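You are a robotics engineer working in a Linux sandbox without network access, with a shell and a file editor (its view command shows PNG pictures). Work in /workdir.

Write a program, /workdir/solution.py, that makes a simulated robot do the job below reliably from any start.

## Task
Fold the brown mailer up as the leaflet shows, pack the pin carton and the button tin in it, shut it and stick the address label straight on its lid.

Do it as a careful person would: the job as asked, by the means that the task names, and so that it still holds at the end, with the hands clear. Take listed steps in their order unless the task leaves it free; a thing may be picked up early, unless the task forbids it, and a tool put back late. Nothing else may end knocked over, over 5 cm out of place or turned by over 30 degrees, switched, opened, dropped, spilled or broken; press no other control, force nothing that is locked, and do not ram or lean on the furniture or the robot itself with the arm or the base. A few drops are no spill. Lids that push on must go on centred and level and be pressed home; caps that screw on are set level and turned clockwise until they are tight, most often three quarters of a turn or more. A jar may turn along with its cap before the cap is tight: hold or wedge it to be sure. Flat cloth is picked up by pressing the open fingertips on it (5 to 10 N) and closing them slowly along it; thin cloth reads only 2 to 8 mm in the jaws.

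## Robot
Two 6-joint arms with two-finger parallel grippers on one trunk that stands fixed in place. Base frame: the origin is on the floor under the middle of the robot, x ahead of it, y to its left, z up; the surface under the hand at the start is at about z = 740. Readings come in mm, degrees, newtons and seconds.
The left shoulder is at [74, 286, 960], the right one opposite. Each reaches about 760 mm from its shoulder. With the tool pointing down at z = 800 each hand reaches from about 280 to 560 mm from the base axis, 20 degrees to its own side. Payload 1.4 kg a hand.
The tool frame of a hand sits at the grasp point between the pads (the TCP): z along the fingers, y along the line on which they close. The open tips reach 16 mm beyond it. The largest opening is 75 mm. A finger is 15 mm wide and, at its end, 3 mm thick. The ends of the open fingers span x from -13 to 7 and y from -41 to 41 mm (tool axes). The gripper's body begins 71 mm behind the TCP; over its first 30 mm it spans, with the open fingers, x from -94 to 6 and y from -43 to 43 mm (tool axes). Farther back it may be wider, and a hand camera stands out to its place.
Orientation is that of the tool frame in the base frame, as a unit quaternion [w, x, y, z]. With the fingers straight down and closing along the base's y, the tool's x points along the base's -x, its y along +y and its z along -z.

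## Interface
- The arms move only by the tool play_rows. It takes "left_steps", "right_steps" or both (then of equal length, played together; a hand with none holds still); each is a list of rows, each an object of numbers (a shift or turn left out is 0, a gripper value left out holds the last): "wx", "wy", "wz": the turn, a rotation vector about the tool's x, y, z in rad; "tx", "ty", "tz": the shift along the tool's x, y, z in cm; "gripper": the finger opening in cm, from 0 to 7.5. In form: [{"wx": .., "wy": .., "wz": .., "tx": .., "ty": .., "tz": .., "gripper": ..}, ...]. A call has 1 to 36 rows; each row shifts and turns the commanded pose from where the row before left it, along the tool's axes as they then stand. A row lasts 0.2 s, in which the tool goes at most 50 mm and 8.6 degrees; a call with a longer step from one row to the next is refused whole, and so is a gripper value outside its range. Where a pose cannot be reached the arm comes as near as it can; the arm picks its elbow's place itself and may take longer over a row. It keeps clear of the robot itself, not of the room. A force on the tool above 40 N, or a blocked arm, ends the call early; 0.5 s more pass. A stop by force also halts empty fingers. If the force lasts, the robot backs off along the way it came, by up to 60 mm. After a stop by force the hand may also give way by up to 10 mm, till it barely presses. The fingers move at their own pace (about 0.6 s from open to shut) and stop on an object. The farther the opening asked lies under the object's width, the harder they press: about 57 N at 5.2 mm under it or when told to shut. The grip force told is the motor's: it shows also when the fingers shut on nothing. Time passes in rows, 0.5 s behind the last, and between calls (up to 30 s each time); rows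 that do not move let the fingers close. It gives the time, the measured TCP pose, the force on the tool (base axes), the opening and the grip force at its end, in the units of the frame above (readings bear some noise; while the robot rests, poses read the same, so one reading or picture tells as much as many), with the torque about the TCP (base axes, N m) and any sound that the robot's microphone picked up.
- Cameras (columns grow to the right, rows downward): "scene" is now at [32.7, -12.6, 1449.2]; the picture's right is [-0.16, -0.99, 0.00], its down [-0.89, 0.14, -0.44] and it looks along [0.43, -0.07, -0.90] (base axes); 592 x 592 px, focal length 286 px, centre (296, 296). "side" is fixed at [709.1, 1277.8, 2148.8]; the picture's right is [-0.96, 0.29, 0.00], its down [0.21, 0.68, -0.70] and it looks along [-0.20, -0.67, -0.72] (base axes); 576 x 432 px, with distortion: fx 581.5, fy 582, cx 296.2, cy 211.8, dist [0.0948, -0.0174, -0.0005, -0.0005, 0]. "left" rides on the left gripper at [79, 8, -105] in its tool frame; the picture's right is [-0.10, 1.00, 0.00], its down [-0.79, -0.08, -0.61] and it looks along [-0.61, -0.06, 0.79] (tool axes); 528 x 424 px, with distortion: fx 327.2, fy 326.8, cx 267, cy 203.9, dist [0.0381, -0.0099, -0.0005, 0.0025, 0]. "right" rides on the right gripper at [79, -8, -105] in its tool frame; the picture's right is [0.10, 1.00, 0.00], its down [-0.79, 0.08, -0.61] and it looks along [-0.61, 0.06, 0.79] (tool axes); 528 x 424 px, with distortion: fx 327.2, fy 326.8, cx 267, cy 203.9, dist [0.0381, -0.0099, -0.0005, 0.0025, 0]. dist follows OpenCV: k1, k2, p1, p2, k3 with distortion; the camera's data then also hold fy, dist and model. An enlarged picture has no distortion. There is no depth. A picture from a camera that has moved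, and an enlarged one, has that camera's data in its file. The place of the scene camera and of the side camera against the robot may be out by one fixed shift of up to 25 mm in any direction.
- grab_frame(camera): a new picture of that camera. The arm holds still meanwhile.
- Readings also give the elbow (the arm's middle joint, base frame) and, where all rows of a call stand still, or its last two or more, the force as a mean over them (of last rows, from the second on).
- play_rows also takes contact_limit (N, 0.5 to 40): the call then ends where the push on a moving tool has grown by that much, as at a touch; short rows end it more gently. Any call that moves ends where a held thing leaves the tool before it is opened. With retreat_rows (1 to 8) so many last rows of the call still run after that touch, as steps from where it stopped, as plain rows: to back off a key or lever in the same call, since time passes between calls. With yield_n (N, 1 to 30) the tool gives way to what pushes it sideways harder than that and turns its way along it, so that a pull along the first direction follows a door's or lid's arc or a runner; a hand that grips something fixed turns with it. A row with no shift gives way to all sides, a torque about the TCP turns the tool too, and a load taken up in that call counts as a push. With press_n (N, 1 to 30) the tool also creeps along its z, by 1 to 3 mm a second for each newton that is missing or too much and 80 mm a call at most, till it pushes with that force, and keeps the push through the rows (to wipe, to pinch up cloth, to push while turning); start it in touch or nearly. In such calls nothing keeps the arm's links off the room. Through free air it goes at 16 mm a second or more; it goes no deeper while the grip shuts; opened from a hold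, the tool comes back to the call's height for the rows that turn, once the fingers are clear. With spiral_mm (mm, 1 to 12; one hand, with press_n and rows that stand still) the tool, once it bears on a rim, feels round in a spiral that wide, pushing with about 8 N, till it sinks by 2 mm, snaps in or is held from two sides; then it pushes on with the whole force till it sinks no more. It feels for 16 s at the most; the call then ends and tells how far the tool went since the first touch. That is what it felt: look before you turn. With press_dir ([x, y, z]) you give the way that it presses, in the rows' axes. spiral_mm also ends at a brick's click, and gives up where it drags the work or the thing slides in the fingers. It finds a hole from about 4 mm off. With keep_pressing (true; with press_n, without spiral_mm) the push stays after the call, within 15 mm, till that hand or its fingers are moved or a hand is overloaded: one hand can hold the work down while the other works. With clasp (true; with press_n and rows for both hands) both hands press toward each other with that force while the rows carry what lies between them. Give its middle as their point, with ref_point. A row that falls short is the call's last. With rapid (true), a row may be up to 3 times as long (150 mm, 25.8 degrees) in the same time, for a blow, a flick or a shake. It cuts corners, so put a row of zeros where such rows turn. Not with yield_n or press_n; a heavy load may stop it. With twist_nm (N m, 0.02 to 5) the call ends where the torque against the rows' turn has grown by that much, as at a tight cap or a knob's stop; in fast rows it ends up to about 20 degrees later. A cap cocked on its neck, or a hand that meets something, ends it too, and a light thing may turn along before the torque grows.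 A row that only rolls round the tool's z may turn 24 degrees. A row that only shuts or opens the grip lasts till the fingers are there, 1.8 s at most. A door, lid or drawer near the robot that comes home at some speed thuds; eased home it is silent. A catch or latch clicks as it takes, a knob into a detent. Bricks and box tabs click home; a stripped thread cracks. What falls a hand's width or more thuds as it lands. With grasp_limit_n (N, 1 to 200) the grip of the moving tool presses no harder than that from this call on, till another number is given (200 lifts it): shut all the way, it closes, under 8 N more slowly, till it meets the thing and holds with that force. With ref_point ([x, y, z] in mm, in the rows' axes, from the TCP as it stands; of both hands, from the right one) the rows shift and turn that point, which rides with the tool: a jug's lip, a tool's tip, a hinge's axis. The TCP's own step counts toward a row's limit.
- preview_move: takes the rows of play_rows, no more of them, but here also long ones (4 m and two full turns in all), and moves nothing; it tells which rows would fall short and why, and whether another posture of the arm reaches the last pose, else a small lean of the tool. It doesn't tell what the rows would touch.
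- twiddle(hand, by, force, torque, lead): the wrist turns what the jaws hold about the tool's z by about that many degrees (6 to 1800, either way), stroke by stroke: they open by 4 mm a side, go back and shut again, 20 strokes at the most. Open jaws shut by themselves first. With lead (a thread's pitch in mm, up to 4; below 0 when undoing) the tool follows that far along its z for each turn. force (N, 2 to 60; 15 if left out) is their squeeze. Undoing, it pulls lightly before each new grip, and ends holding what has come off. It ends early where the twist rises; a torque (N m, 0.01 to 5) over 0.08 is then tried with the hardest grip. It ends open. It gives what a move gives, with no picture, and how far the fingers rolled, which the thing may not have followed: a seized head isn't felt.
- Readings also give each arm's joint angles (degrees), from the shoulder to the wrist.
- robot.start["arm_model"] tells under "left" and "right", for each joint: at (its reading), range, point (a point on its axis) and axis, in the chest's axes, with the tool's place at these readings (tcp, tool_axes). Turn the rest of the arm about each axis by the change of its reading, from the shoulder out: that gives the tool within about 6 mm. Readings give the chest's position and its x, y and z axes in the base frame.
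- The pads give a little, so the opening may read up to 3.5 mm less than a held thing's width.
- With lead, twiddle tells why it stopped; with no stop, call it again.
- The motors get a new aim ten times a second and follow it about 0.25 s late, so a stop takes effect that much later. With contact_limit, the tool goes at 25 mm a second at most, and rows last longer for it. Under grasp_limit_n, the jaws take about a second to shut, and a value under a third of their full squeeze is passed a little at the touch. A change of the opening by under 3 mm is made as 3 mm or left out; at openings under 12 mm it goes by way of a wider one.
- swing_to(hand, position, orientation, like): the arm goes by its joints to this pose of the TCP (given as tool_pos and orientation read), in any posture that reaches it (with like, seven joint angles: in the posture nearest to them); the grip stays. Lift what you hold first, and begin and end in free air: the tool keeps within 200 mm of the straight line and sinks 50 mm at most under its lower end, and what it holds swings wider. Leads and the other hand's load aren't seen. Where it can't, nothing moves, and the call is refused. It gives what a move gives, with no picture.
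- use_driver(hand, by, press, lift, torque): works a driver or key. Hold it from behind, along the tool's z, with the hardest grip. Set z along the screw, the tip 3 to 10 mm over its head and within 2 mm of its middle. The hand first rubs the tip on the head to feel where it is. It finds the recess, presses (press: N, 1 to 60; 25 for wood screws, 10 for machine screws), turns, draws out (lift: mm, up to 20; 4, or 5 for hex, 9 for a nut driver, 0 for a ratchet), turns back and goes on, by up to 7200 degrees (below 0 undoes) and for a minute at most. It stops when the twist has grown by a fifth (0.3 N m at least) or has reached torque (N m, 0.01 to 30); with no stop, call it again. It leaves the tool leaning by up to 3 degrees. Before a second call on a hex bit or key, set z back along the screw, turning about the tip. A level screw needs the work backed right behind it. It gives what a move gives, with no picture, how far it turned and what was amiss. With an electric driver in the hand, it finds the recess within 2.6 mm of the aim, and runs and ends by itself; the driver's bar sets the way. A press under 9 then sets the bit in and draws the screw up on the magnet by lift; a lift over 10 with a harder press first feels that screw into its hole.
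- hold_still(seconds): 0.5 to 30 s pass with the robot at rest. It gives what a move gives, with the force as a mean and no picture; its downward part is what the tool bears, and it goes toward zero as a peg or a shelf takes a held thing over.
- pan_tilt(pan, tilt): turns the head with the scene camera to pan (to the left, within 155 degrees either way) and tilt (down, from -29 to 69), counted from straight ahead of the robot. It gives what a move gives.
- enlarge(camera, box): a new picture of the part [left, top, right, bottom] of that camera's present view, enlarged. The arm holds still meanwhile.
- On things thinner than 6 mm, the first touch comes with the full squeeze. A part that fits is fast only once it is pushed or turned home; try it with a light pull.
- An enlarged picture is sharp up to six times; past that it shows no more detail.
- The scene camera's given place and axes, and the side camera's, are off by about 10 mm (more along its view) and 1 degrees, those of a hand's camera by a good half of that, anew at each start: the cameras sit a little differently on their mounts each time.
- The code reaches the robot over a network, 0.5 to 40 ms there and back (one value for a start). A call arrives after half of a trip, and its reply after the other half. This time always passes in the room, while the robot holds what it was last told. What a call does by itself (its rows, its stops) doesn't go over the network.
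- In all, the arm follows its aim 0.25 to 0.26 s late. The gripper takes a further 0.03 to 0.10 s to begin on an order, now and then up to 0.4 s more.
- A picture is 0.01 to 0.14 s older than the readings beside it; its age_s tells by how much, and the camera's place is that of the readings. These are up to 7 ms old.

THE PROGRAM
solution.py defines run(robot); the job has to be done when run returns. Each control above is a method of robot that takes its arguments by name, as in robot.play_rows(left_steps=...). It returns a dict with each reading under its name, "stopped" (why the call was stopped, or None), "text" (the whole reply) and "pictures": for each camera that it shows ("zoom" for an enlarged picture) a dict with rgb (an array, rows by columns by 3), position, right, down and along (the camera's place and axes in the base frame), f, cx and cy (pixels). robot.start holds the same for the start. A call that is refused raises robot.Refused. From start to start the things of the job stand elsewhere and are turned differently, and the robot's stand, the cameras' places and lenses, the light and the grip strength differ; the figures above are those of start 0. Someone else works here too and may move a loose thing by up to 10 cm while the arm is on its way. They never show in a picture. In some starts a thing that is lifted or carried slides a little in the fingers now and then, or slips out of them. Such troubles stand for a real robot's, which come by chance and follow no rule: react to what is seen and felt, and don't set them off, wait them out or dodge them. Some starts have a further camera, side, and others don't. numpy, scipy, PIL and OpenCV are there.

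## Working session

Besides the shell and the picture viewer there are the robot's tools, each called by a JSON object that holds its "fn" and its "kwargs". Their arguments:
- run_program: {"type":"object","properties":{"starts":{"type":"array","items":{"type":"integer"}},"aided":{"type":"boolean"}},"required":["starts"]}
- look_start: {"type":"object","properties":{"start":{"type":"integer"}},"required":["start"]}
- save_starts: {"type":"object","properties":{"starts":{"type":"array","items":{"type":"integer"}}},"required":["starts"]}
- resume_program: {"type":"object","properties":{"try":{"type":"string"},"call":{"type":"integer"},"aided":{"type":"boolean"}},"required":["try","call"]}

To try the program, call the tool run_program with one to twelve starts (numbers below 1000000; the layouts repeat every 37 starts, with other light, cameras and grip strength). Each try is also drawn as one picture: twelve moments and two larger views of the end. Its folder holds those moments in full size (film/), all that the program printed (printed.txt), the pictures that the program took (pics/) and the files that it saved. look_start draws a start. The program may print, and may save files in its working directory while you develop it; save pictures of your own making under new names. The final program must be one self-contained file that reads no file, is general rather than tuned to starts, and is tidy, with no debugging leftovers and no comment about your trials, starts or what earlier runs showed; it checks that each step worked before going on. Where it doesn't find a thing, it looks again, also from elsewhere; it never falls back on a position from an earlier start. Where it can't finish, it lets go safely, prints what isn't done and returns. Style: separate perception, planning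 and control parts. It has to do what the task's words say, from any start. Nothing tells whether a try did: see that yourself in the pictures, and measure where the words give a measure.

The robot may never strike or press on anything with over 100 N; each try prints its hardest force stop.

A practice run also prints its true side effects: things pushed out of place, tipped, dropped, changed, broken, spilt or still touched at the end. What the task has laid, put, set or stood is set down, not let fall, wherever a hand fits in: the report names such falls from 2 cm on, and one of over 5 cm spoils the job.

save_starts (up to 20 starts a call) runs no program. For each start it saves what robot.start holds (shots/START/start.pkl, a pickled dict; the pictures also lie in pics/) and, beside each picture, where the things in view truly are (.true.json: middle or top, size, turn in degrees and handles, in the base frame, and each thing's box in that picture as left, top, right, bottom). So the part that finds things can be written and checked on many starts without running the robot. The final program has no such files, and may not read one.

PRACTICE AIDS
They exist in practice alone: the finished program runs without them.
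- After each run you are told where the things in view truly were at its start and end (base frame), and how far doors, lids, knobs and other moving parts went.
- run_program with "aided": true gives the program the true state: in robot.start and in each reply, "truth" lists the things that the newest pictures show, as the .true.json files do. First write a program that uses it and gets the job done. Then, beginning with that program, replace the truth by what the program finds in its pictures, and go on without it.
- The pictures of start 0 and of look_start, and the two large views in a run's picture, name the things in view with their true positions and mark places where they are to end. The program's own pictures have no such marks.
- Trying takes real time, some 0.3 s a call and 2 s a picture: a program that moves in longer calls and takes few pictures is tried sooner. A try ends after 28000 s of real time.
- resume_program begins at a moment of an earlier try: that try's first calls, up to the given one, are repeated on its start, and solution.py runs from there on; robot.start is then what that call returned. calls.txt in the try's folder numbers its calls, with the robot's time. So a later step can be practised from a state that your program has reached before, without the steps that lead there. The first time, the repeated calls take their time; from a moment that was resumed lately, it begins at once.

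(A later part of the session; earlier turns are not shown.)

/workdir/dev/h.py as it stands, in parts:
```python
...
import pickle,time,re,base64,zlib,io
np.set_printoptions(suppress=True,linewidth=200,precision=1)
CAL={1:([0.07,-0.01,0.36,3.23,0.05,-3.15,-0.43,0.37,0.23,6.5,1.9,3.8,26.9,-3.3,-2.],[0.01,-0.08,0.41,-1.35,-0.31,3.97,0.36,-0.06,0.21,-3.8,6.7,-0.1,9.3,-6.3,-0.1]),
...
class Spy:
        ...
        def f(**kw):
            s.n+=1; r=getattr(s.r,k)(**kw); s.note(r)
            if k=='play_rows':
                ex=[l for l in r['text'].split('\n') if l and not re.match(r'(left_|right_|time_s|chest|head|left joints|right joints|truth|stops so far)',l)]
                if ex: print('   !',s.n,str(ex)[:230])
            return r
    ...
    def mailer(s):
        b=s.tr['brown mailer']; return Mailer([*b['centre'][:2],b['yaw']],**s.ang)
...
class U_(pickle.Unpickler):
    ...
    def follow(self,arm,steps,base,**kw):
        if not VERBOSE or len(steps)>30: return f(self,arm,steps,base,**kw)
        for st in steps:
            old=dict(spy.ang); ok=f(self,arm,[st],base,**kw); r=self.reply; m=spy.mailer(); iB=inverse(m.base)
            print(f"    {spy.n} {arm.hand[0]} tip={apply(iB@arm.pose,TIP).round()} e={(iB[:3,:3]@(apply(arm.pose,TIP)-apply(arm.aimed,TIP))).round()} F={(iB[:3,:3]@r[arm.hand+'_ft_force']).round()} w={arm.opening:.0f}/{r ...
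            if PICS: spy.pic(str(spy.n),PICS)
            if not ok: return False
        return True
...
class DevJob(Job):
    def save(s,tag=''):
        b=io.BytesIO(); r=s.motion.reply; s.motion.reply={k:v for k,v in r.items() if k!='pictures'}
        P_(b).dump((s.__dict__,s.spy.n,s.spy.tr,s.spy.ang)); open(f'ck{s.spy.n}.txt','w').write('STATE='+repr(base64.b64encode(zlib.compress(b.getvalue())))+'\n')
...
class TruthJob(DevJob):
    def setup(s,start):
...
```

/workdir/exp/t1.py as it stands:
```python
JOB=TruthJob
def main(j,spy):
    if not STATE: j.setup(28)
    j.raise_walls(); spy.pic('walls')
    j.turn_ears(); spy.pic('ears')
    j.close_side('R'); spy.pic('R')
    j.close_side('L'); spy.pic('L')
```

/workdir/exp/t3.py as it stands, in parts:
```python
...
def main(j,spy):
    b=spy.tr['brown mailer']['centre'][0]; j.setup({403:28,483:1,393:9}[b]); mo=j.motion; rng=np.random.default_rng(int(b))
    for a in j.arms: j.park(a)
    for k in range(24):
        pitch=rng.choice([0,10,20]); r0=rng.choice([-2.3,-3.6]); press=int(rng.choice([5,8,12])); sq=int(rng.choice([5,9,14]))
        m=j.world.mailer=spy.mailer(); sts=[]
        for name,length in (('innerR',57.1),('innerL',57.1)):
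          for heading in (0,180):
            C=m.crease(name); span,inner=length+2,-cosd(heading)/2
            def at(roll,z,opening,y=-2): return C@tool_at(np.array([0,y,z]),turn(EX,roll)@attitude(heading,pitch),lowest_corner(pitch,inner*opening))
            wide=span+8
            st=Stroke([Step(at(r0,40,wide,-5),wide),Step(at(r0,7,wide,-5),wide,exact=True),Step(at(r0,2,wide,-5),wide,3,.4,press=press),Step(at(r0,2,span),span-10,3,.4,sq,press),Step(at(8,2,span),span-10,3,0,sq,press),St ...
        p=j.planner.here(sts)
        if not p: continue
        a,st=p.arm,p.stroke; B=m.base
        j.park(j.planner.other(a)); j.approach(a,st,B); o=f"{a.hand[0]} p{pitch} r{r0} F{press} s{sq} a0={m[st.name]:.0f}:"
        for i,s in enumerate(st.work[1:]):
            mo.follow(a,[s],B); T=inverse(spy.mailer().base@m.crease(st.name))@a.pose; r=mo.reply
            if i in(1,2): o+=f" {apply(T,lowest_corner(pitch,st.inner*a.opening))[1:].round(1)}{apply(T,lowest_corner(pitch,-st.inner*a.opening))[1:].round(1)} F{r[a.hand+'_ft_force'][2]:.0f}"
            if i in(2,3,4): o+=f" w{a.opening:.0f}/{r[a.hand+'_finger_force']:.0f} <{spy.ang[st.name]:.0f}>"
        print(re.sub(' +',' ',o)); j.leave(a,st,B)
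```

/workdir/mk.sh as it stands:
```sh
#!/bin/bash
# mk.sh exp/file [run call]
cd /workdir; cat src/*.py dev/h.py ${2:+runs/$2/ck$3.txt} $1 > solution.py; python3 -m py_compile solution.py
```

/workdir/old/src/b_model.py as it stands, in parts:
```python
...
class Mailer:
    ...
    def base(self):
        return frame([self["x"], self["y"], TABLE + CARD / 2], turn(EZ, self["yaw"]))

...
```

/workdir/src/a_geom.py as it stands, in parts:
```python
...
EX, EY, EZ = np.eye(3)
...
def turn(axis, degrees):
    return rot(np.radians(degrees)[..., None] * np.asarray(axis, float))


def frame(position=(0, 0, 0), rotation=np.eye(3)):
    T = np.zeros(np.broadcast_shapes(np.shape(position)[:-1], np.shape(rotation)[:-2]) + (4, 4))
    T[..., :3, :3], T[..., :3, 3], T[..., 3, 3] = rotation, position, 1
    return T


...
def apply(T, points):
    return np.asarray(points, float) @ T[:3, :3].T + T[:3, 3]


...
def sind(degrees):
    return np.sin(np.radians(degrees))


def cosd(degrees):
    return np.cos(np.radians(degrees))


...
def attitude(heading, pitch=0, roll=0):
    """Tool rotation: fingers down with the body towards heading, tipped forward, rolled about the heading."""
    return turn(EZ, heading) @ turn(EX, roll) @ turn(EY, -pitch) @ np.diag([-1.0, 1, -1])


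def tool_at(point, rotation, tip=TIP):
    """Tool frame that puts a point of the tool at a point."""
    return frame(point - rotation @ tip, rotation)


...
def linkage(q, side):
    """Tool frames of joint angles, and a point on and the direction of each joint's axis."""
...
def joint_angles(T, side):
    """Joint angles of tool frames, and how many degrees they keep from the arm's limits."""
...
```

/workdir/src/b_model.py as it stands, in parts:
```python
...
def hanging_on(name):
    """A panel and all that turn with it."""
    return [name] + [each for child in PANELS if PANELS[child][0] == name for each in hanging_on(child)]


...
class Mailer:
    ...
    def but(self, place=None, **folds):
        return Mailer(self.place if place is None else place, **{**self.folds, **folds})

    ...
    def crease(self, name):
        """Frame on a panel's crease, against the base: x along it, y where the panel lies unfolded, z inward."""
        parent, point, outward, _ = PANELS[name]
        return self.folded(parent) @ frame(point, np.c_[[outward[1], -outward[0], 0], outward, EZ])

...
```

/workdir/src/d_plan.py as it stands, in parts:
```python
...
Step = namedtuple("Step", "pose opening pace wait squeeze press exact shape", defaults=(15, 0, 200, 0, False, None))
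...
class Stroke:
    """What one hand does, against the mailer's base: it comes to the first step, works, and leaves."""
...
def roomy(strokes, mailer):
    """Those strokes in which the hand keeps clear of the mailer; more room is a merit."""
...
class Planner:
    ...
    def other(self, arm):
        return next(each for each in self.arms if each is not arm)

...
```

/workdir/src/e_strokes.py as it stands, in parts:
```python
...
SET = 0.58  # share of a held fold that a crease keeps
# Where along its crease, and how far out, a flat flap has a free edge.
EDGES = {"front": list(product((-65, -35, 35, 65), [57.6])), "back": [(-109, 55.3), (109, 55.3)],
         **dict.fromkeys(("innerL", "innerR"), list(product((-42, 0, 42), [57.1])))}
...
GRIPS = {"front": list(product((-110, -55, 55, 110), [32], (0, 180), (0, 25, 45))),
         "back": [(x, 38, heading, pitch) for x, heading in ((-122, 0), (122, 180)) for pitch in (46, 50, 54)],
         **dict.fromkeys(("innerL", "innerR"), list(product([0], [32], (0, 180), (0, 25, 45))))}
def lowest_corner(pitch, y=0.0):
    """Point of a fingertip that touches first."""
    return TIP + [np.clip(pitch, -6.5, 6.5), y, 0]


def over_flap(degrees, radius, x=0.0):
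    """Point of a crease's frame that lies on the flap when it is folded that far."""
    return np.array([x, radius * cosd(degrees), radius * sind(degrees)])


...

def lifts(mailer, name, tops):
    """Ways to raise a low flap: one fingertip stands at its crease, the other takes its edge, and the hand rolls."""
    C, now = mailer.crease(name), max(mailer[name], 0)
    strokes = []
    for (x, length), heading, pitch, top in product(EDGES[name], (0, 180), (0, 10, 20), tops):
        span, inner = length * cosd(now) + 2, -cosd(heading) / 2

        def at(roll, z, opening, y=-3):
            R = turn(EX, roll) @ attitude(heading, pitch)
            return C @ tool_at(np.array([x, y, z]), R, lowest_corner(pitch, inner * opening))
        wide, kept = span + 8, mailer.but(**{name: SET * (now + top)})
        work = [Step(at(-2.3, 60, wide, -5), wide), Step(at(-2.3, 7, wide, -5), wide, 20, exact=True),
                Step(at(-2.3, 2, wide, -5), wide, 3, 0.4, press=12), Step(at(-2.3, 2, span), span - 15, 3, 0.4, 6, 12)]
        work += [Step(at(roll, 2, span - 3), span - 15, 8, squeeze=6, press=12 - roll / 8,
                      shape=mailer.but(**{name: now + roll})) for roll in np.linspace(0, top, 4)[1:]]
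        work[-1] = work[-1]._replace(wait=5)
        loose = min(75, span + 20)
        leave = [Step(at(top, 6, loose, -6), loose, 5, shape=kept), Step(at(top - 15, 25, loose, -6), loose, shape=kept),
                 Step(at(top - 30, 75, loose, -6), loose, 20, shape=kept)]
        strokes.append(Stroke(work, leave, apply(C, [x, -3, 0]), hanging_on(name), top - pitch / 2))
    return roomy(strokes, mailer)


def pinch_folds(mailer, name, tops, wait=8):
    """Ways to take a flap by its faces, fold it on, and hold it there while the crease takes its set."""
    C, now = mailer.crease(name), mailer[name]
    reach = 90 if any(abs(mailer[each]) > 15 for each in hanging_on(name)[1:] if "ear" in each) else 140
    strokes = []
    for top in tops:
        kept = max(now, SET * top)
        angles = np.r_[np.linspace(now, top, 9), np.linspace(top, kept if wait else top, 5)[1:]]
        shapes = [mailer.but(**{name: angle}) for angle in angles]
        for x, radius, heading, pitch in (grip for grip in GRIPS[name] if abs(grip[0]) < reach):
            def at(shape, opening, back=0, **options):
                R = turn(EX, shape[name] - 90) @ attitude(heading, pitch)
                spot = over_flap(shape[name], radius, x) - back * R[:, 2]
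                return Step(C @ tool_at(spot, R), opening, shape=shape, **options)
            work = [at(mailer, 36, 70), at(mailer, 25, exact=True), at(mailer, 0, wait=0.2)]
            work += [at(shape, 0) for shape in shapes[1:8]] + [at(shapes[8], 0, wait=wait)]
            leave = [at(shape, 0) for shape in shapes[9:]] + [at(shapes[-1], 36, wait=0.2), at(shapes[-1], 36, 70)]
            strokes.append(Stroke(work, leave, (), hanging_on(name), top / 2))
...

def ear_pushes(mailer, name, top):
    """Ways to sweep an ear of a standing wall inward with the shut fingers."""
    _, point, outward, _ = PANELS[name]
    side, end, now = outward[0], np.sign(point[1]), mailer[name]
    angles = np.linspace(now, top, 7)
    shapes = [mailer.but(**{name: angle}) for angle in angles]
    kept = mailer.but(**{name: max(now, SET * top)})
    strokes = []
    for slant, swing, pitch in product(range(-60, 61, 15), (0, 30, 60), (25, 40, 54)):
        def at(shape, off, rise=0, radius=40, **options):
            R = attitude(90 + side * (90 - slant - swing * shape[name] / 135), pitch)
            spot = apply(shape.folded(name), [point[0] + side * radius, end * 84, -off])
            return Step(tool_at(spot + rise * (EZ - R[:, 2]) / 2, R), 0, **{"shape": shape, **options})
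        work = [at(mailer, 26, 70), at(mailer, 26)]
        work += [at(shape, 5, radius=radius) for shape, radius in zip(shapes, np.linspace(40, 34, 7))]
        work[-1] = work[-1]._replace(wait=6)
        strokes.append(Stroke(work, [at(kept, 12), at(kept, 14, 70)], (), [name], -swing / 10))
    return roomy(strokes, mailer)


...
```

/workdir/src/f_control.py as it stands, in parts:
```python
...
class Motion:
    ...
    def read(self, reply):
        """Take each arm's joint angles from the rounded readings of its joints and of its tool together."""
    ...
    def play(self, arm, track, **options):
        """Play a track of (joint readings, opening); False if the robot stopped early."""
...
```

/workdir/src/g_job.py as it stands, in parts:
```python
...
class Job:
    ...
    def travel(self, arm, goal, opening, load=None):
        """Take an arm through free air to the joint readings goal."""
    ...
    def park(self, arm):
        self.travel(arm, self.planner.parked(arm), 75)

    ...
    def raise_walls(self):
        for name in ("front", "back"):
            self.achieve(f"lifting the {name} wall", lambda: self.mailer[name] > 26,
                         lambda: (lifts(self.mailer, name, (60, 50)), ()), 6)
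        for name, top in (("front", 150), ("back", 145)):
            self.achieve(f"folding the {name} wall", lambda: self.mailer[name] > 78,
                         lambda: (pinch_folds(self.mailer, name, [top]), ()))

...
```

{"fn": "resume_program", "kwargs": {"try": "034_start28", "call": 46, "aided": true}}

```text
start 28: the program ran to its end; ended at 217 s after 45 calls; force stops 0; side effects: none; picture: runs/036_start28/film.png
truly, at the start (base frame, mm): brown mailer middle [403.0, -1.0, 741.0], turned -98.0 degrees; pin carton middle [676.0, 223.0, 748.0], turned -140.0 degrees; brown mailer inside top [406.0, -2.0, 743.0], turned -98.0 degrees; button tin middle [388.0, 336.0, 748.0], turned 18.0 degrees; address label middle [608.0, -337.0, 815.0], turned -78.0 degrees; brown mailer right front ear middle [307.0, -103.0, 741.0], turned to -0.0 degrees (shut 90.0, open 0.0); brown mailer left front ear middle [337.0, 122.0, 741.0], turned to -0.0 degrees (shut 90.0, open 0.0); brown mailer right outer wall middle [386.0, -123.0, 741.0], turned to -0.0 degrees (shut 90.0, open 0.0); brown mailer left wall top middle [423.0, 152.0, 741.0], turned to 0.0 degrees (shut 90.0, open 0.0); brown mailer left inner wall middle [427.0, 184.0, 741.0], turned to 0.0 degrees (shut 90.0, open 0.0); brown mailer left outer wall middle [419.0, 120.0, 741.0], turned to -0.0 degrees (shut 90.0, open 0.0); brown mailer right wall top middle [382.0, -155.0, 741.0], turned to 0.0 degrees (shut 90.0, open 0.0); brown mailer front wall middle [321.0, 10.0, 741.0], turned to -0.0 degrees (shut 90.0, open 0.0); brown mailer right inner wall middle [378.0, -186.0, 741.0], turned to 0.0 degrees (shut 90.0, open 0.0); brown mailer right back ear middle [468.0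, -125.0, 741.0], turned to 0.0 degrees (shut 90.0, open 0.0); brown mailer left back ear middle [498.0, 101.0, 741.0], turned to 0.0 degrees (shut 90.0, open 0.0)
truly, at the end (base frame, mm): brown mailer middle [383.0, 4.0, 744.0], turned -99.0 degrees; pin carton middle [676.0, 223.0, 748.0], turned -140.0 degrees; brown mailer inside top [387.0, 3.0, 746.0], turned -99.0 degrees; button tin middle [388.0, 336.0, 748.0], turned 18.0 degrees; address label middle [608.0, -337.0, 815.0], turned -78.0 degrees; brown mailer right back ear middle [445.0, -121.0, 745.0], turned to 1.2 degrees (shut 90.0, open 0.0); brown mailer right lid wing middle [529.0, -123.0, 753.0], turned to 0.2 degrees (shut 90.0, open 0.0); brown mailer right outer wall middle [364.0, -117.0, 745.0], turned to 0.7 degrees (shut 90.0, open 0.0); brown mailer right wall top middle [359.0, -149.0, 745.0], turned to 0.3 degrees (shut 90.0, open 0.0); brown mailer back wall middle [465.0, -9.0, 745.0], turned to 8.9 degrees (shut 90.0, open 0.0); brown mailer right inner wall middle [354.0, -180.0, 746.0], turned to 0.1 degrees (shut 90.0, open 0.0); brown mailer lid middle [545.0, -21.0, 753.0], turned to 0.0 degrees (shut 90.0, open 0.0); brown mailer right front ear middle [289.0, -96.0, 762.0], turned to -0.0 degrees (shut 90.0, open 0.0); brown mailer tuck flap middle [621.0, -33.0, 761.0], turned to 0.2 degrees (shut 90.0, open 0.0); brown mailer front wall middle [305.0, 16.0, 763.0], turned to 29.0 degrees (shut 90.0, open 0.0); brown mailer left back ear middle [481.0, 104.0, 744.0], turned to -0.0 degrees (shut 90.0, open 0.0)
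truly, parts that move: brown mailer right front ear turns from 90 (shut) to 0 (open) degrees: -0 at the start, -0 to -0 on the way, -0 at the end; brown mailer left front ear turns from 90 (shut) to 0 (open) degrees: -0 at the start, -0 to -0 on the way, 0 at the end; brown mailer right outer wall turns from 90 (shut) to 0 (open) degrees: -0 at the start, -0 to 0.7 on the way, 0.7 at the end; brown mailer left wall top turns from 90 (shut) to 0 (open) degrees: 0 at the start, 0 to 0 on the way, -0 at the end; brown mailer left inner wall turns from 90 (shut) to 0 (open) degrees: 0 at the start, 0 to 0 on the way, 0 at the end; brown mailer left outer wall turns from 90 (shut) to 0 (open) degrees: -0 at the start, -0 to 0.1 on the way, 0.1 at the end; brown mailer right wall top turns from 90 (shut) to 0 (open) degrees: 0 at the start, 0 to 0.3 on the way, 0.3 at the end; brown mailer front wall turns from 90 (shut) to 0 (open) degrees: -0 at the start, -0 to 29 on the way, 29 at the end
12 6 102
 [102.7 -5.5 0.1][102.4 55.9 -2.5] F11 w61.4/10 b=0.4 e=0.1 z=0.4
 [103.2 -5.5 -0.6][102.9 55.9 -0.7] F15 w61.4/9 b=3.0 e=1.0 z=3.1
 [103.1 -5.2 -0.2][102.8 55.8 1.8] F14 w61.1/9 b=5.3 e=1.1 z=5.4
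 [103.4 -5.3 -0.2][103.1 55.6 4. ] F16 w61.1/8 b=7.6 e=1.8 z=7.7
 [103.1 -5.5 -0.1][102.8 55.4 4.4] F15 w61.1/8 b=7.8 e=2.1 z=8.0
 [103.8 -5. -0.2][103.8 55.8 6.3] F15 w61.1/8 b=9.8 e=3.2 z=10.1
 [103.3 -5.1 -0.3][103.2 55.4 8.5] F13 w61.1/6 b=11.9 e=4.9 z=12.5
 [104.2 -2. -0.1][104.2 44.8 7.8] F14 w47.5/0 b=0.4 e=0.5 z=0.5
25 12 102
 [104.6 -7.3 -2.9][104.6 53.3 -6. ] F24 w60.7/15 b=0.5 e=0.4 z=0.6
 [105.8 -7.3 -3.6][105.9 53.4 -4.1] F28 w60.7/14 b=3.4 e=0.7 z=3.4
 [106. -7.5 -3.1][106. 53.2 -1. ] F27 w60.7/14 b=6.1 e=1.3 z=6.2
 [106.1 -7.3 -3. ][106.1 52.9 1. ] F26 w60.4/13 b=8.1 e=1.6 z=8.2
 [106. -7.3 -2.9][106.1 53. 1. ] F27 w60.4/13 b=8.1 e=1.6 z=8.2
 [106.1 -7. -3. ][106.2 53.1 3.1] F26 w60.4/13 b=10.3 e=1.9 z=10.3
 [106.4 -7.1 -2.9][106.4 52.7 5.4] F28 w60.4/12 b=12.8 e=2.0 z=12.7
 [106.3 -7.2 -3. ][106.3 52. 7.5] F28 w60.1/12 b=15.1 e=2.6 z=15.0
 [105.9 -6.3 -2.3][105.8 51.9 12.8] F28 w60.1/10 b=19.9 e=3.2 z=19.5
 [105. -5.1 -1.4][104.7 50.5 19.5] F26 w59.4/7 b=26.5 e=3.7 z=25.5
25 12 102
 [104.7 -7.8 -3.1][104.5 53.8 -6.2] F25 w61.7/11 b=4.5 e=0.7 z=4.5
 [106.9 -7.4 -5.3][106.5 49.1 15.4] F32 w60.1/12 b=30.8 e=3.1 z=29.0
12 6 102
 [103.4 -3.4 0.4][103.2 54. -2.1] F12 w57.4/4 b=5.2 e=0.3 z=5.1
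 [105.4 -0.8 0. ][105. 49.7 19.3] F17 w54.1/4 b=28.2 e=3.0 z=26.8
real 108 cpu 1
```

```bash
cd /workdir && python3 - <<'E'
import re
s=open('src/e_strokes.py').read()
a=s.index('def lifts('); b=s.index('def ear_pushes(')
new='''def lifts(mailer, name, tops):
    """Ways to raise a low flap: one fingertip stands at its crease, the other takes its edge, and the hand rolls."""
    C, now = mailer.crease(name), max(mailer[name], 0)
    strokes = []
    for (x, length), heading, pitch, top in product(EDGES[name], (0, 180), (0, 10, 18), tops):
        span, inner = length * cosd(now) + 2, -cosd(heading) / 2

        def at(roll, z, opening, y=-3):
            R = turn(EX, roll) @ attitude(heading, pitch)
            return C @ tool_at(np.array([x, y, z]), R, lowest_corner(pitch, inner * opening))

        def rolled(roll, press, wait=0):
            return Step(at(roll, 2, span - 3), span - 15, 8, wait, 12, press, shape=mailer.but(**{name: now + roll}))
        wide, loose, kept = span + 9, min(75, span + 20), mailer.but(**{name: SET * (now + top)})
        work = [Step(at(-2.3, 60, wide, -4), wide), Step(at(-2.3, 7, wide, -4), wide, 20, exact=True),
                Step(at(-2.3, 2, wide, -4), wide, 3, 0.4, press=24), Step(at(-2.3, 2, span), span - 15, 3, 0.4, 12, 24),
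                rolled(16, 24), rolled(8 + top / 2, 18), rolled(top, 24 - top / 3.5, 5)]
        rest = max(0, kept[name] - now - 5)
        leave = [rolled(rest, 8), Step(at(rest, 2, loose), loose, 5, 0.6, press=6, shape=kept),
                 Step(at(rest, 25, loose), loose, 8, shape=kept), Step(at(0, 75, loose), loose, 20, shape=kept)]
        strokes.append(Stroke(work, leave, apply(C, [x, -3, 0]), hanging_on(name), top - pitch / 2))
    return roomy(strokes, mailer)


def pinch_folds(mailer, name, tops, wait=8):
    """Ways to take a flap by its faces, fold it on, and hold it there while the crease takes its set."""
    C, now = mailer.crease(name), mailer[name]
    first = max(now, 33)
    under = 57 * sind(first - now) + np.interp(now, [33, 70], [7, 12])
    nearest = ((under + 3) * cosd(first) + 1) / sind(first)
    reach = 90 if any(abs(mailer[each]) > 15 for each in hanging_on(name)[1:] if "ear" in each) else 140
    strokes = []
    for top in tops:
        kept = max(now, SET * top)
        angles = np.r_[np.linspace(first, top, 9), np.linspace(top, kept if wait else top, 5)[1:]]
        shapes = [mailer.but(**{name: angle}) for angle in angles]
        for x, radius, heading, pitch in (grip for grip in GRIPS[name] if abs(grip[0]) < reach):
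            radius = max(radius, nearest + 16 * cosd(pitch) + 7 * sind(pitch))

            def at(shape, opening, back=0, **options):
                angle = max(shape[name], first)
                R = turn(EX, angle - 90) @ attitude(heading, pitch)
                spot = over_flap(angle, radius, x) + over_flap(angle + 90, max(0, opening / 2 - under)) - back * R[:, 2]
                return Step(C @ frame(spot, R), opening, shape=shape, **options)
            work = [at(mailer, under + 16, 70), at(mailer, under + 16, exact=True), at(shapes[0], 0, wait=0.2)]
            work += [at(shape, 0) for shape in shapes[1:8]] + [at(shapes[8], 0, wait=wait)]
            leave = [at(shape, 0) for shape in shapes[9:]]
            leave += [leave[-1]._replace(pose=leave[-1].pose @ frame(-back * EZ), opening=36) for back in (0, 70)]
            leave[-2] = leave[-2]._replace(wait=0.2)
            strokes.append(Stroke(work, leave, (), hanging_on(name), top / 2))
    return roomy(strokes, mailer)


'''
open('src/e_strokes.py','w').write(s[:a]+new+s[b:])
E
grep -n "def tool_at" -A3 src/a_geom.py
```

```text
159:def tool_at(point, rotation, tip=TIP):
160-    """Tool frame that puts a point of the tool at a point."""
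161-    return frame(point - rotation @ tip, rotation)
162-
```

```bash
cd /workdir && python3 - <<'E'
s=open('src/e_strokes.py').read()
s=s.replace("nearest + 16 * cosd(pitch) + 7 * sind(pitch))","nearest + 7 * sind(pitch))").replace("Step(C @ frame(spot, R), opening","Step(C @ tool_at(spot, R), opening")
s=s.replace('"back": [(-109, 55.3), (109, 55.3)]','"back": [(-105, 55.5), (105, 55.5)]')
open('src/e_strokes.py','w').write(s)
s=open('src/g_job.py').read()
s=s.replace('for name in ("front", "back"):','for name in ("back", "front"):').replace("self.mailer[name] > 26","self.mailer[name] > 22").replace("(60, 50)), ()), 6)","(50, 42, 34)), ()), 6)")
open('src/g_job.py','w').write(s)
E
cat /tmp/a.py; ./mk.sh exp/t1.py
```

```text
exec(open('/workdir/dev/lib.py').read())
W,P=offline(28,320)
seq=[(lambda m:(lifts(m,'front',(60,50)),()),dict(front=34)),
 (lambda m:(lifts(m,'back',(60,50)),()),dict(back=34)),(lambda m:(pinch_folds(m,'front',(150,)),()),dict(front=87)),(lambda m:(pinch_folds(m,'back',(145,)),()),dict(back=83))]
for e in ('back_earR','front_earR','back_earL','front_earL'): seq.append((lambda m,e=e:(ear_pushes(m,e,138),holds(m)),{e:78}))
for l in 'RL':
    seq.append((lambda m,l=l:(lifts(m,'inner'+l,(22,27,32)),()),{'inner'+l:16}))
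    seq.append((lambda m,l=l:(roll_overs(m,l),holds(m)),{'inner'+l:90,'top'+l:90,'outer'+l:90,'back_ear'+l:90,'front_ear'+l:90}))
for w,f in seq:
    t=time.time();n=[len(x) for x in w(W.mailer)];print(f,n,round(time.time()-t,1))
    try: p=n[0] and settle_plan(W,P,w)
    except Exception as e: print('FAIL',e)
    W.mailer=W.mailer.but(**f)
```

{"fn": "run_program", "kwargs": {"starts": [28], "aided": true}}

```text
start 28: the program ran to its end; ended at 161 s after 69 calls; force stops 0; side effects: none; picture: runs/037_start28/film.png
truly, at the start (base frame, mm): brown mailer middle [403.0, -1.0, 741.0], turned -98.0 degrees; pin carton middle [676.0, 223.0, 748.0], turned -140.0 degrees; brown mailer inside top [406.0, -2.0, 743.0], turned -98.0 degrees; button tin middle [388.0, 336.0, 748.0], turned 18.0 degrees; address label middle [608.0, -337.0, 815.0], turned -78.0 degrees; brown mailer right front ear middle [307.0, -103.0, 741.0], turned to -0.0 degrees (shut 90.0, open 0.0); brown mailer left front ear middle [337.0, 122.0, 741.0], turned to -0.0 degrees (shut 90.0, open 0.0); brown mailer right outer wall middle [386.0, -123.0, 741.0], turned to -0.0 degrees (shut 90.0, open 0.0); brown mailer left wall top middle [423.0, 152.0, 741.0], turned to 0.0 degrees (shut 90.0, open 0.0); brown mailer left inner wall middle [427.0, 184.0, 741.0], turned to 0.0 degrees (shut 90.0, open 0.0); brown mailer left outer wall middle [419.0, 120.0, 741.0], turned to -0.0 degrees (shut 90.0, open 0.0); brown mailer right wall top middle [382.0, -155.0, 741.0], turned to 0.0 degrees (shut 90.0, open 0.0); brown mailer front wall middle [321.0, 10.0, 741.0], turned to -0.0 degrees (shut 90.0, open 0.0); brown mailer right inner wall middle [378.0, -186.0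, 741.0], turned to 0.0 degrees (shut 90.0, open 0.0); brown mailer right back ear middle [468.0, -125.0, 741.0], turned to 0.0 degrees (shut 90.0, open 0.0); brown mailer left back ear middle [498.0, 101.0, 741.0], turned to 0.0 degrees (shut 90.0, open 0.0)
truly, at the end (base frame, mm): brown mailer middle [511.0, 11.0, 742.0], turned -95.0 degrees; pin carton middle [676.0, 223.0, 748.0], turned -140.0 degrees; brown mailer inside top [515.0, 10.0, 743.0], turned -95.0 degrees; button tin middle [388.0, 336.0, 748.0], turned 18.0 degrees; address label middle [608.0, -337.0, 815.0], turned -78.0 degrees; brown mailer right back ear middle [578.0, -110.0, 755.0], turned to 0.3 degrees (shut 90.0, open 0.0); brown mailer right lid wing middle [651.0, -106.0, 796.0], turned to 0.7 degrees (shut 90.0, open 0.0); brown mailer right outer wall middle [499.0, -111.0, 742.0], turned to 0.0 degrees (shut 90.0, open 0.0); brown mailer right wall top middle [496.0, -143.0, 742.0], turned to 0.5 degrees (shut 90.0, open 0.0); brown mailer right inner wall middle [493.0, -175.0, 742.0], turned to 0.3 degrees (shut 90.0, open 0.0); brown mailer back wall middle [590.0, 3.0, 756.0], turned to 30.0 degrees (shut 90.0, open 0.0); brown mailer lid middle [661.0, -4.0, 795.0], turned to -1.9 degrees (shut 90.0, open 0.0); brown mailer right front ear middle [419.0, -95.0, 742.0], turned to 0.8 degrees (shut 90.0, open 0.0); brown mailer tuck flap middle [729.0, -10.0, 832.0], turned to -0.0 degrees (shut 90.0, open 0.0); brown mailer front wall middle [429.0, 19.0, 742.0], turned to 0.1 degrees (shut 90.0, open 0.0); brown mailer left lid wing middle [671.0, 99.0, 796.0], turned to -0.0 degrees (shut 90.0, open 0.0)
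truly, parts that move: brown mailer right front ear turns from 90 (shut) to 0 (open) degrees: -0 at the start, -0 to 0.8 on the way, 0.8 at the end; brown mailer left front ear turns from 90 (shut) to 0 (open) degrees: -0 at the start, -0 to -0 on the way, -0 at the end; brown mailer right outer wall turns from 90 (shut) to 0 (open) degrees: -0 at the start, -0.2 to 2.5 on the way, 0 at the end; brown mailer left wall top turns from 90 (shut) to 0 (open) degrees: 0 at the start, 0 to 0 on the way, 0 at the end; brown mailer left inner wall turns from 90 (shut) to 0 (open) degrees: 0 at the start, 0 to 0 on the way, 0 at the end; brown mailer left outer wall turns from 90 (shut) to 0 (open) degrees: -0 at the start, -0 to -0 on the way, -0 at the end; brown mailer right wall top turns from 90 (shut) to 0 (open) degrees: 0 at the start, -1 to 0.5 on the way, 0.5 at the end; brown mailer front wall turns from 90 (shut) to 0 (open) degrees: -0 at the start, -0 to 0.2 on the way, 0.1 at the end
  do right z=[ 0. -0. -1.] at=[105.  84.  75.] n=11  cpu=1
#13 t=33 [429.  -4. -98.] back=4
  do right z=[ 0. -0. -1.] at=[105.  84.  75.] n=11  cpu=1
#27 t=63 [457.  -7. -98.] back=5
  do right z=[-0.2 -0.  -1. ] at=[101.  84.  76.] n=11  cpu=1
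#41 t=92 [470. -10. -90.] back=10
  do right z=[ 0. -0. -1.] at=[105.  83.  75.] n=11  cpu=2
#55 t=127 [484.   0. -95.] back=14
  do right z=[ 0. -0. -1.] at=[105.  83.  75.] n=11  cpu=2
#69 t=161 [511.  11. -95.] back=30 lid=-2
t)
<run_path>.Trouble: there is no room on the table for lifting the front wall

real 181 cpu 4
```

```bash
cd /workdir && cat > exp/t5.py <<'E'
JOB=TruthJob
def main(j,spy):
    b=spy.tr['brown mailer']['centre'][0]; j.setup({403:28,483:1,393:9}[b]); mo=j.motion; rng=np.random.default_rng(1); m=j.mailer; L=[]
    for a in j.arms:
        j.park(j.planner.other(a))
        R=attitude(-30*a.side,5); c=m.base[:3,3]+[15,0,0]
        j.travel(a,a.reach(tool_at(c+60*EZ,R))[0],40); mo.follow(a,[Step(tool_at(c+5*EZ,R),40)],np.eye(4))
        q0=a.reach(tool_at(c-7*EZ,R))[0]; D=[]
        for k in range(14):
            q=q0+np.radians(rng.uniform(-1,1,6)*[.3,.1,.1,2,4,6]*(k>0))
            if not mo.play(a,[((q+a.aim)/2,None),(q,None),(q,None),(q,None),(q,None)]): print('stop'); continue
            T,p,ax=linkage(a.q,a.side); F,M=(np.array(mo.reply[a.hand+key]) for key in ('_ft_force','_torque'))
            tau=(np.cross(ax,T[:3,3]-p)@F/1000+ax@M); D.append(np.r_[joint_angles(mo.command[a.hand],a.side)[0]-a.q,-tau])
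        D=np.array(D); L.append(D); fits=[np.polyfit(D[:,6+i],D[:,i],1) for i in range(6)]
        print(a.hand,'K',np.array([1/f[0] for f in fits]),'off',[round(np.degrees(f[1]),2) for f in fits],'res',[round(np.degrees(np.std(D[:,i]-np.polyval(f,D[:,6+i]))),2) for i,f in enumerate(fits)],'sd',np.degrees(D[:,:6].std(0)))
        mo.follow(a,[Step(tool_at(c+60*EZ,R),40)],np.eye(4))
E
sed -i 's/^np.set_printoptions(suppress=True,linewidth=200,precision=1)/np.set_printoptions(suppress=True,linewidth=200,precision=1,legacy="1.25")/' dev/h.py dev/lib.py; ./mk.sh exp/t5.py
```

```text
(no output)
```

{"fn": "run_program", "kwargs": {"starts": [28,1], "aided": true}}

```text
start 28: the program ran to its end; ended at 68 s after 36 calls; force stops 0; side effects: none; picture: runs/038_start28/film.png
truly, at the start (base frame, mm): brown mailer middle [403.0, -1.0, 741.0], turned -98.0 degrees; pin carton middle [676.0, 223.0, 748.0], turned -140.0 degrees; brown mailer inside top [406.0, -2.0, 743.0], turned -98.0 degrees; button tin middle [388.0, 336.0, 748.0], turned 18.0 degrees; address label middle [608.0, -337.0, 815.0], turned -78.0 degrees; brown mailer right front ear middle [307.0, -103.0, 741.0], turned to -0.0 degrees (shut 90.0, open 0.0); brown mailer left front ear middle [337.0, 122.0, 741.0], turned to -0.0 degrees (shut 90.0, open 0.0); brown mailer right outer wall middle [386.0, -123.0, 741.0], turned to -0.0 degrees (shut 90.0, open 0.0); brown mailer left wall top middle [423.0, 152.0, 741.0], turned to 0.0 degrees (shut 90.0, open 0.0); brown mailer left inner wall middle [427.0, 184.0, 741.0], turned to 0.0 degrees (shut 90.0, open 0.0); brown mailer left outer wall middle [419.0, 120.0, 741.0], turned to -0.0 degrees (shut 90.0, open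 0.0); brown mailer right wall top middle [382.0, -155.0, 741.0], turned to 0.0 degrees (shut 90.0, open 0.0); brown mailer front wall middle [321.0, 10.0, 741.0], turned to -0.0 degrees (shut 90.0, open 0.0); brown mailer right inner wall middle [378.0, -186.0, 741.0], turned to 0.0 degrees (shut 90.0, open 0.0); brown mailer right back ear middle [468.0, -125.0, 741.0], turned to 0.0 degrees (shut 90.0, open 0.0); brown mailer left back ear middle [498.0, 101.0, 741.0], turned to 0.0 degrees (shut 90.0, open 0.0)
truly, at the end (base frame, mm): brown mailer middle [403.0, -1.0, 742.0], turned -98.0 degrees; pin carton middle [676.0, 223.0, 748.0], turned -140.0 degrees; brown mailer inside top [407.0, -2.0, 743.0], turned -98.0 degrees; button tin middle [388.0, 336.0, 748.0], turned 18.0 degrees; address label middle [608.0, -337.0, 815.0], turned -78.0 degrees; brown mailer back wall middle [485.0, -12.0, 742.0], turned to -0.0 degrees (shut 90.0, open 0.0); brown mailer front wall middle [321.0, 10.0, 741.0], turned to 0.0 degrees (shut 90.0, open 0.0); brown mailer right outer wall middle [386.0, -123.0, 742.0], turned to 0.0 degrees (shut 90.0, open 0.0); brown mailer left outer wall middle [419.0, 120.0, 742.0], turned to 0.0 degrees (shut 90.0, open 0.0); brown mailer right back ear middle [468.0, -125.0, 742.0], turned to 0.0 degrees (shut 90.0, open 0.0); brown mailer left back ear middle [498.0, 101.0, 742.0], turned to 0.0 degrees (shut 90.0, open 0.0); brown mailer right front ear middle [307.0, -103.0, 741.0], turned to 0.0 degrees (shut 90.0, open 0.0); brown mailer left front ear middle [337.0, 122.0, 741.0], turned to -0.0 degrees (shut 90.0, open 0.0); brown mailer lid middle [566.0, -23.0, 741.0], turned to -0.0 degrees (shut 90.0, open 0.0); brown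 mailer right wall top middle [382.0, -155.0, 742.0], turned to -0.0 degrees (shut 90.0, open 0.0); brown mailer left wall top middle [423.0, 152.0, 742.0], turned to -0.0 degrees (shut 90.0, open 0.0)
truly, parts that move: brown mailer right front ear turns from 90 (shut) to 0 (open) degrees: -0 at the start, -0 to -0 on the way, 0 at the end; brown mailer left front ear turns from 90 (shut) to 0 (open) degrees: -0 at the start, -0 to -0 on the way, -0 at the end; brown mailer right outer wall turns from 90 (shut) to 0 (open) degrees: -0 at the start, -0 to -0 on the way, 0 at the end; brown mailer left wall top turns from 90 (shut) to 0 (open) degrees: 0 at the start, 0 to 0 on the way, -0 at the end; brown mailer left inner wall turns from 90 (shut) to 0 (open) degrees: 0 at the start, 0 to 0 on the way, -0 at the end; brown mailer left outer wall turns from 90 (shut) to 0 (open) degrees: -0 at the start, -0 to -0 on the way, 0 at the end; brown mailer right wall top turns from 90 (shut) to 0 (open) degrees: 0 at the start, 0 to 0 on the way, -0 at the end; brown mailer front wall turns from 90 (shut) to 0 (open) degrees: -0 at the start, -0 to -0 on the way, 0 at the end
left K [  473.4   901.5 -2899.4  4302.5    12.6     8.2] off [0.12, 0.86, -0.4, -0.79, 0.1, -0.1] res [0.09, 0.22, 0.38, 1.46, 0.77, 0.47] sd [0.1 0.2 0.4 1.5 1.9 1.2]
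right K [ 1018.5   903.9 -2783.6   324.7    12.2     9.4] off [0.09, 0.94, -0.58, -0.61, -0.31, 0.07] res [0.11, 0.21, 0.36, 1.39, 0.48, 0.29] sd [0.1 0.2 0.4 1.4 1.4 1.2]
real 87 cpu 1

start 1: the program ran to its end; ended at 7 s after 2 calls; force stops 0; side effects: none; picture: runs/038_start1/film.png
truly, at the start (base frame, mm): brown mailer middle [483.0, -1.0, 741.0], turned 78.0 degrees; pin carton middle [509.0, 314.0, 748.0], turned -84.0 degrees; brown mailer inside top [479.0, 0.0, 743.0], turned 78.0 degrees; button tin middle [382.0, 321.0, 748.0], turned 32.0 degrees; address label middle [576.0, -236.0, 815.0], turned -57.0 degrees; brown mailer left inner wall middle [444.0, -183.0, 741.0], turned to 0.0 degrees (shut 90.0, open 0.0); brown mailer left wall top middle [451.0, -152.0, 741.0], turned to 0.0 degrees (shut 90.0, open 0.0); brown mailer left back ear middle [380.0, -95.0, 741.0], turned to 0.0 degrees (shut 90.0, open 0.0); brown mailer left outer wall middle [458.0, -120.0, 741.0], turned to -0.0 degrees (shut 90.0, open 0.0); brown mailer left lid wing middle [300.0, -67.0, 741.0], turned to 0.0 degrees (shut 90.0, open 0.0); label feeder middle [610.0, -214.0, 777.0], turned -57.0 degrees
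truly, at the end (base frame, mm): brown mailer middle [483.0, -1.0, 741.0], turned 78.0 degrees; pin carton middle [509.0, 314.0, 748.0], turned -84.0 degrees; brown mailer inside top [479.0, 0.0, 743.0], turned 78.0 degrees; button tin middle [382.0, 321.0, 748.0], turned 32.0 degrees; address label middle [576.0, -236.0, 815.0], turned -57.0 degrees; brown mailer back wall middle [402.0, 17.0, 741.0], turned to -0.0 degrees (shut 90.0, open 0.0); brown mailer front wall middle [564.0, -18.0, 741.0], turned to 0.0 degrees (shut 90.0, open 0.0); brown mailer right outer wall middle [509.0, 119.0, 741.0], turned to -0.0 degrees (shut 90.0, open 0.0); brown mailer right back ear middle [427.0, 128.0, 741.0], turned to 0.0 degrees (shut 90.0, open 0.0); brown mailer right front ear middle [587.0, 94.0, 741.0], turned to -0.0 degrees (shut 90.0, open 0.0); brown mailer left outer wall middle [458.0, -120.0, 741.0], turned to -0.0 degrees (shut 90.0, open 0.0); brown mailer right wall top middle [516.0, 151.0, 741.0], turned to 0.0 degrees (shut 90.0, open 0.0); brown mailer left back ear middle [380.0, -95.0, 741.0], turned to 0.0 degrees (shut 90.0, open 0.0); brown mailer left front ear middle [540.0, -129.0, 741.0], turned to -0.0 degrees (shut 90.0, open 0.0); brown mailer lid middle [322.0, 34.0, 741.0], turned to -0.0 degrees (shut 90.0, open 0.0); brown mailer left wall top middle [451.0, -152.0, 741.0], turned to 0.0 degrees (shut 90.0, open 0.0)
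truly, parts that move: brown mailer left inner wall turns from 90 (shut) to 0 (open) degrees: 0 at the start, 0 to 0 on the way, 0 at the end; brown mailer left wall top turns from 90 (shut) to 0 (open) degrees: 0 at the start, 0 to 0 on the way, 0 at the end; brown mailer left back ear turns from 90 (shut) to 0 (open) degrees: 0 at the start, 0 to 0 on the way, 0 at the end; brown mailer left outer wall turns from 90 (shut) to 0 (open) degrees: -0 at the start, -0 to -0 on the way, -0 at the end; brown mailer left lid wing turns from 90 (shut) to 0 (open) degrees: 0 at the start, 0 to 0 on the way, 0 at the end; brown mailer back wall turns from 90 (shut) to 0 (open) degrees: -0 at the start, -0 to -0 on the way, -0 at the end; brown mailer front wall turns from 90 (shut) to 0 (open) degrees: 0 at the start, 0 to 0 on the way, 0 at the end; brown mailer right outer wall turns from 90 (shut) to 0 (open) degrees: -0 at the start, -0 to -0 on the way, -0 at the end
the {arm.hand} arm cannot reach")
<run_path>.Trouble: the left arm cannot reach

real 4 cpu 0
```

```bash
cd /workdir && python3 - <<'E'
s=open('exp/t5.py').read()
s=s.replace("-a.q,-tau])","-a.q,-tau,a.q-q0,F,M])").replace("range(14)","range(24)")+"    np.save('D.npy',np.array(L))\n"
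open('exp/t5.py','w').write(s)
E
./mk.sh exp/t5.py
```

```text
(no output)
```

{"fn": "run_program", "kwargs": {"starts": [28], "aided": true}}

```text
start 28: the program ran to its end; ended at 98 s after 56 calls; force stops 0; side effects: none; picture: runs/039_start28/film.png
truly, at the start (base frame, mm): brown mailer middle [403.0, -1.0, 741.0], turned -98.0 degrees; pin carton middle [676.0, 223.0, 748.0], turned -140.0 degrees; brown mailer inside top [406.0, -2.0, 743.0], turned -98.0 degrees; button tin middle [388.0, 336.0, 748.0], turned 18.0 degrees; address label middle [608.0, -337.0, 815.0], turned -78.0 degrees; brown mailer right front ear middle [307.0, -103.0, 741.0], turned to -0.0 degrees (shut 90.0, open 0.0); brown mailer left front ear middle [337.0, 122.0, 741.0], turned to -0.0 degrees (shut 90.0, open 0.0); brown mailer right outer wall middle [386.0, -123.0, 741.0], turned to -0.0 degrees (shut 90.0, open 0.0); brown mailer left wall top middle [423.0, 152.0, 741.0], turned to 0.0 degrees (shut 90.0, open 0.0); brown mailer left inner wall middle [427.0, 184.0, 741.0], turned to 0.0 degrees (shut 90.0, open 0.0); brown mailer left outer wall middle [419.0, 120.0, 741.0], turned to -0.0 degrees (shut 90.0, open 0.0); brown mailer right wall top middle [382.0, -155.0, 741.0], turned to 0.0 degrees (shut 90.0, open 0.0); brown mailer front wall middle [321.0, 10.0, 741.0], turned to -0.0 degrees (shut 90.0, open 0.0); brown mailer right inner wall middle [378.0, -186.0, 741.0], turned to 0.0 degrees (shut 90.0, open 0.0); brown mailer right back ear middle [468.0, -125.0, 741.0], turned to 0.0 degrees (shut 90.0, open 0.0); brown mailer left back ear middle [498.0, 101.0, 741.0], turned to 0.0 degrees (shut 90.0, open 0.0)
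truly, at the end (base frame, mm): brown mailer middle [402.0, -2.0, 741.0], turned -98.0 degrees; pin carton middle [676.0, 223.0, 748.0], turned -140.0 degrees; brown mailer inside top [406.0, -3.0, 743.0], turned -98.0 degrees; button tin middle [388.0, 336.0, 748.0], turned 18.0 degrees; address label middle [608.0, -337.0, 815.0], turned -78.0 degrees; brown mailer back wall middle [485.0, -13.0, 741.0], turned to -0.0 degrees (shut 90.0, open 0.0); brown mailer front wall middle [320.0, 9.0, 742.0], turned to 0.0 degrees (shut 90.0, open 0.0); brown mailer right outer wall middle [386.0, -124.0, 742.0], turned to 0.0 degrees (shut 90.0, open 0.0); brown mailer left outer wall middle [418.0, 119.0, 742.0], turned to 0.0 degrees (shut 90.0, open 0.0); brown mailer right back ear middle [468.0, -125.0, 742.0], turned to 0.0 degrees (shut 90.0, open 0.0); brown mailer left back ear middle [498.0, 100.0, 742.0], turned to 0.0 degrees (shut 90.0, open 0.0); brown mailer right front ear middle [306.0, -104.0, 742.0], turned to 0.0 degrees (shut 90.0, open 0.0); brown mailer left front ear middle [336.0, 121.0, 742.0], turned to 0.0 degrees (shut 90.0, open 0.0); brown mailer lid middle [565.0, -24.0, 741.0], turned to 0.0 degrees (shut 90.0, open 0.0); brown mailer right wall top middle [382.0, -156.0, 742.0], turned to -0.0 degrees (shut 90.0, open 0.0); brown mailer left wall top middle [422.0, 151.0, 742.0], turned to -0.0 degrees (shut 90.0, open 0.0)
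truly, parts that move: brown mailer right front ear turns from 90 (shut) to 0 (open) degrees: -0 at the start, -0 to -0 on the way, 0 at the end; brown mailer left front ear turns from 90 (shut) to 0 (open) degrees: -0 at the start, -0 to -0 on the way, 0 at the end; brown mailer right outer wall turns from 90 (shut) to 0 (open) degrees: -0 at the start, -0 to -0 on the way, 0 at the end; brown mailer left wall top turns from 90 (shut) to 0 (open) degrees: 0 at the start, 0 to 0 on the way, -0 at the end; brown mailer left inner wall turns from 90 (shut) to 0 (open) degrees: 0 at the start, 0 to 0 on the way, -0 at the end; brown mailer left outer wall turns from 90 (shut) to 0 (open) degrees: -0 at the start, -0 to -0 on the way, 0 at the end; brown mailer right wall top turns from 90 (shut) to 0 (open) degrees: 0 at the start, 0 to 0 on the way, -0 at the end; brown mailer front wall turns from 90 (shut) to 0 (open) degrees: -0 at the start, -0 to -0 on the way, 0 at the end
left K [  526.3  1196.  13115.4   253.5    12.9     8.2] off [0.08, 0.85, -0.31, -0.53, -0.0, -0.02] res [0.11, 0.14, 0.3, 1.32, 0.7, 0.34] sd [0.1 0.2 0.3 1.3 1.7 1.2]
right K [ 540.  1615.7 2923.2  763.7   11.8    8.5] off [0.04, 0.82, -0.09, -0.47, -0.2, 0.21] res [0.09, 0.19, 0.32, 1.26, 0.63, 0.35] sd [0.1 0.2 0.3 1.3 1.9 1.3]
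real 126 cpu 1
```

```bash
cd /workdir && python3 - <<'E'
import numpy as np
np.set_printoptions(suppress=True,linewidth=200,precision=2)
L=np.load('runs/039_start28/D.npy')
D=L[1]
for d in D[:12]: print(np.degrees(d[:6]),d[6:12],np.degrees(d[12:18]),d[18:21].round())
E
```

```text
[ 0.1   1.21 -0.08 -1.4   0.3   0.44] [-0.24  4.11  0.77 -1.49 -0.01  0.07] [-0.05 -1.03  0.23  0.92 -0.49  0.06] [-4. -3. 12.]
[ 0.21  1.1  -0.09  0.76 -2.65  2.18] [ 1.09  5.71  2.94 -0.14 -0.6   0.28] [ 0.12 -0.98  0.12  1.11 -0.87  1.12] [ 2. -2. 13.]
[ 0.12  1.5  -0.85  1.45 -0.33  1.7 ] [ 0.36  6.84  4.64  1.03 -0.22  0.16] [-0.35 -1.38  0.84  0.35 -0.03  4.5 ] [ 5.  3. 13.]
[ 0.15  1.22 -0.06 -1.97 -0.38  0.43] [ 0.67  5.23  1.35 -1.51 -0.26  0.15] [-0.03 -1.    0.21  0.73  0.06  4.55] [-3. -4. 14.]
[ 0.    1.26 -0.04 -1.47  1.93 -1.9 ] [-1.71  6.33  2.92 -0.5   0.56 -0.39] [-0.23 -0.98  0.24  0.84 -0.27 -0.03] [-3.  3. 15.]
[-0.1   0.96 -0.23 -0.52  3.88 -1.66] [-1.4   3.87  1.04 -1.07  0.88 -0.24] [ 0.08 -0.97 -0.01  0.98  0.42 -1.42] [-5.  0. 10.]
[ 0.09  0.92 -0.04  0.87 -2.77  0.13] [ 0.24  3.12  0.59 -1.11 -0.27  0.01] [ 0.1  -0.97 -0.09  1.23 -1.61 -2.55] [-3. -3.  9.]
[ 0.09  0.72  0.43 -1.44  2.27  0.86] [-0.01  6.94  4.46  0.79  0.43  0.06] [ 0.26 -0.87 -0.21  1.38  0.7   1.2 ] [ 4.  3. 14.]
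[-0.07  0.87  0.12 -2.08 -1.05 -1.1 ] [-0.01  4.32  1.72 -0.63 -0.01 -0.17] [-0.06 -0.73 -0.37  1.39 -0.5   0.33] [-1. -1. 11.]
[-0.02  0.66  0.36 -2.31  2.79  0.95] [-0.51  5.55  3.17  0.25  0.47  0.09] [-0.26 -0.84 -0.28  1.39  0.07  0.81] [ 1.  2. 12.]
[ 0.1   1.11  0.09 -2.16  2.39 -1.29] [-0.19  7.77  4.97  0.87  0.53 -0.24] [ 0.17 -0.99  0.01  0.83  0.25 -2.19] [ 3.  4. 16.]
[-0.11  1.    0.34  0.26 -0.04  1.53] [-0.35  7.78  5.07  0.97  0.08  0.14] [-0.19 -0.73 -0.28  1.32 -0.24  0.31] [ 4.  4. 15.]
```

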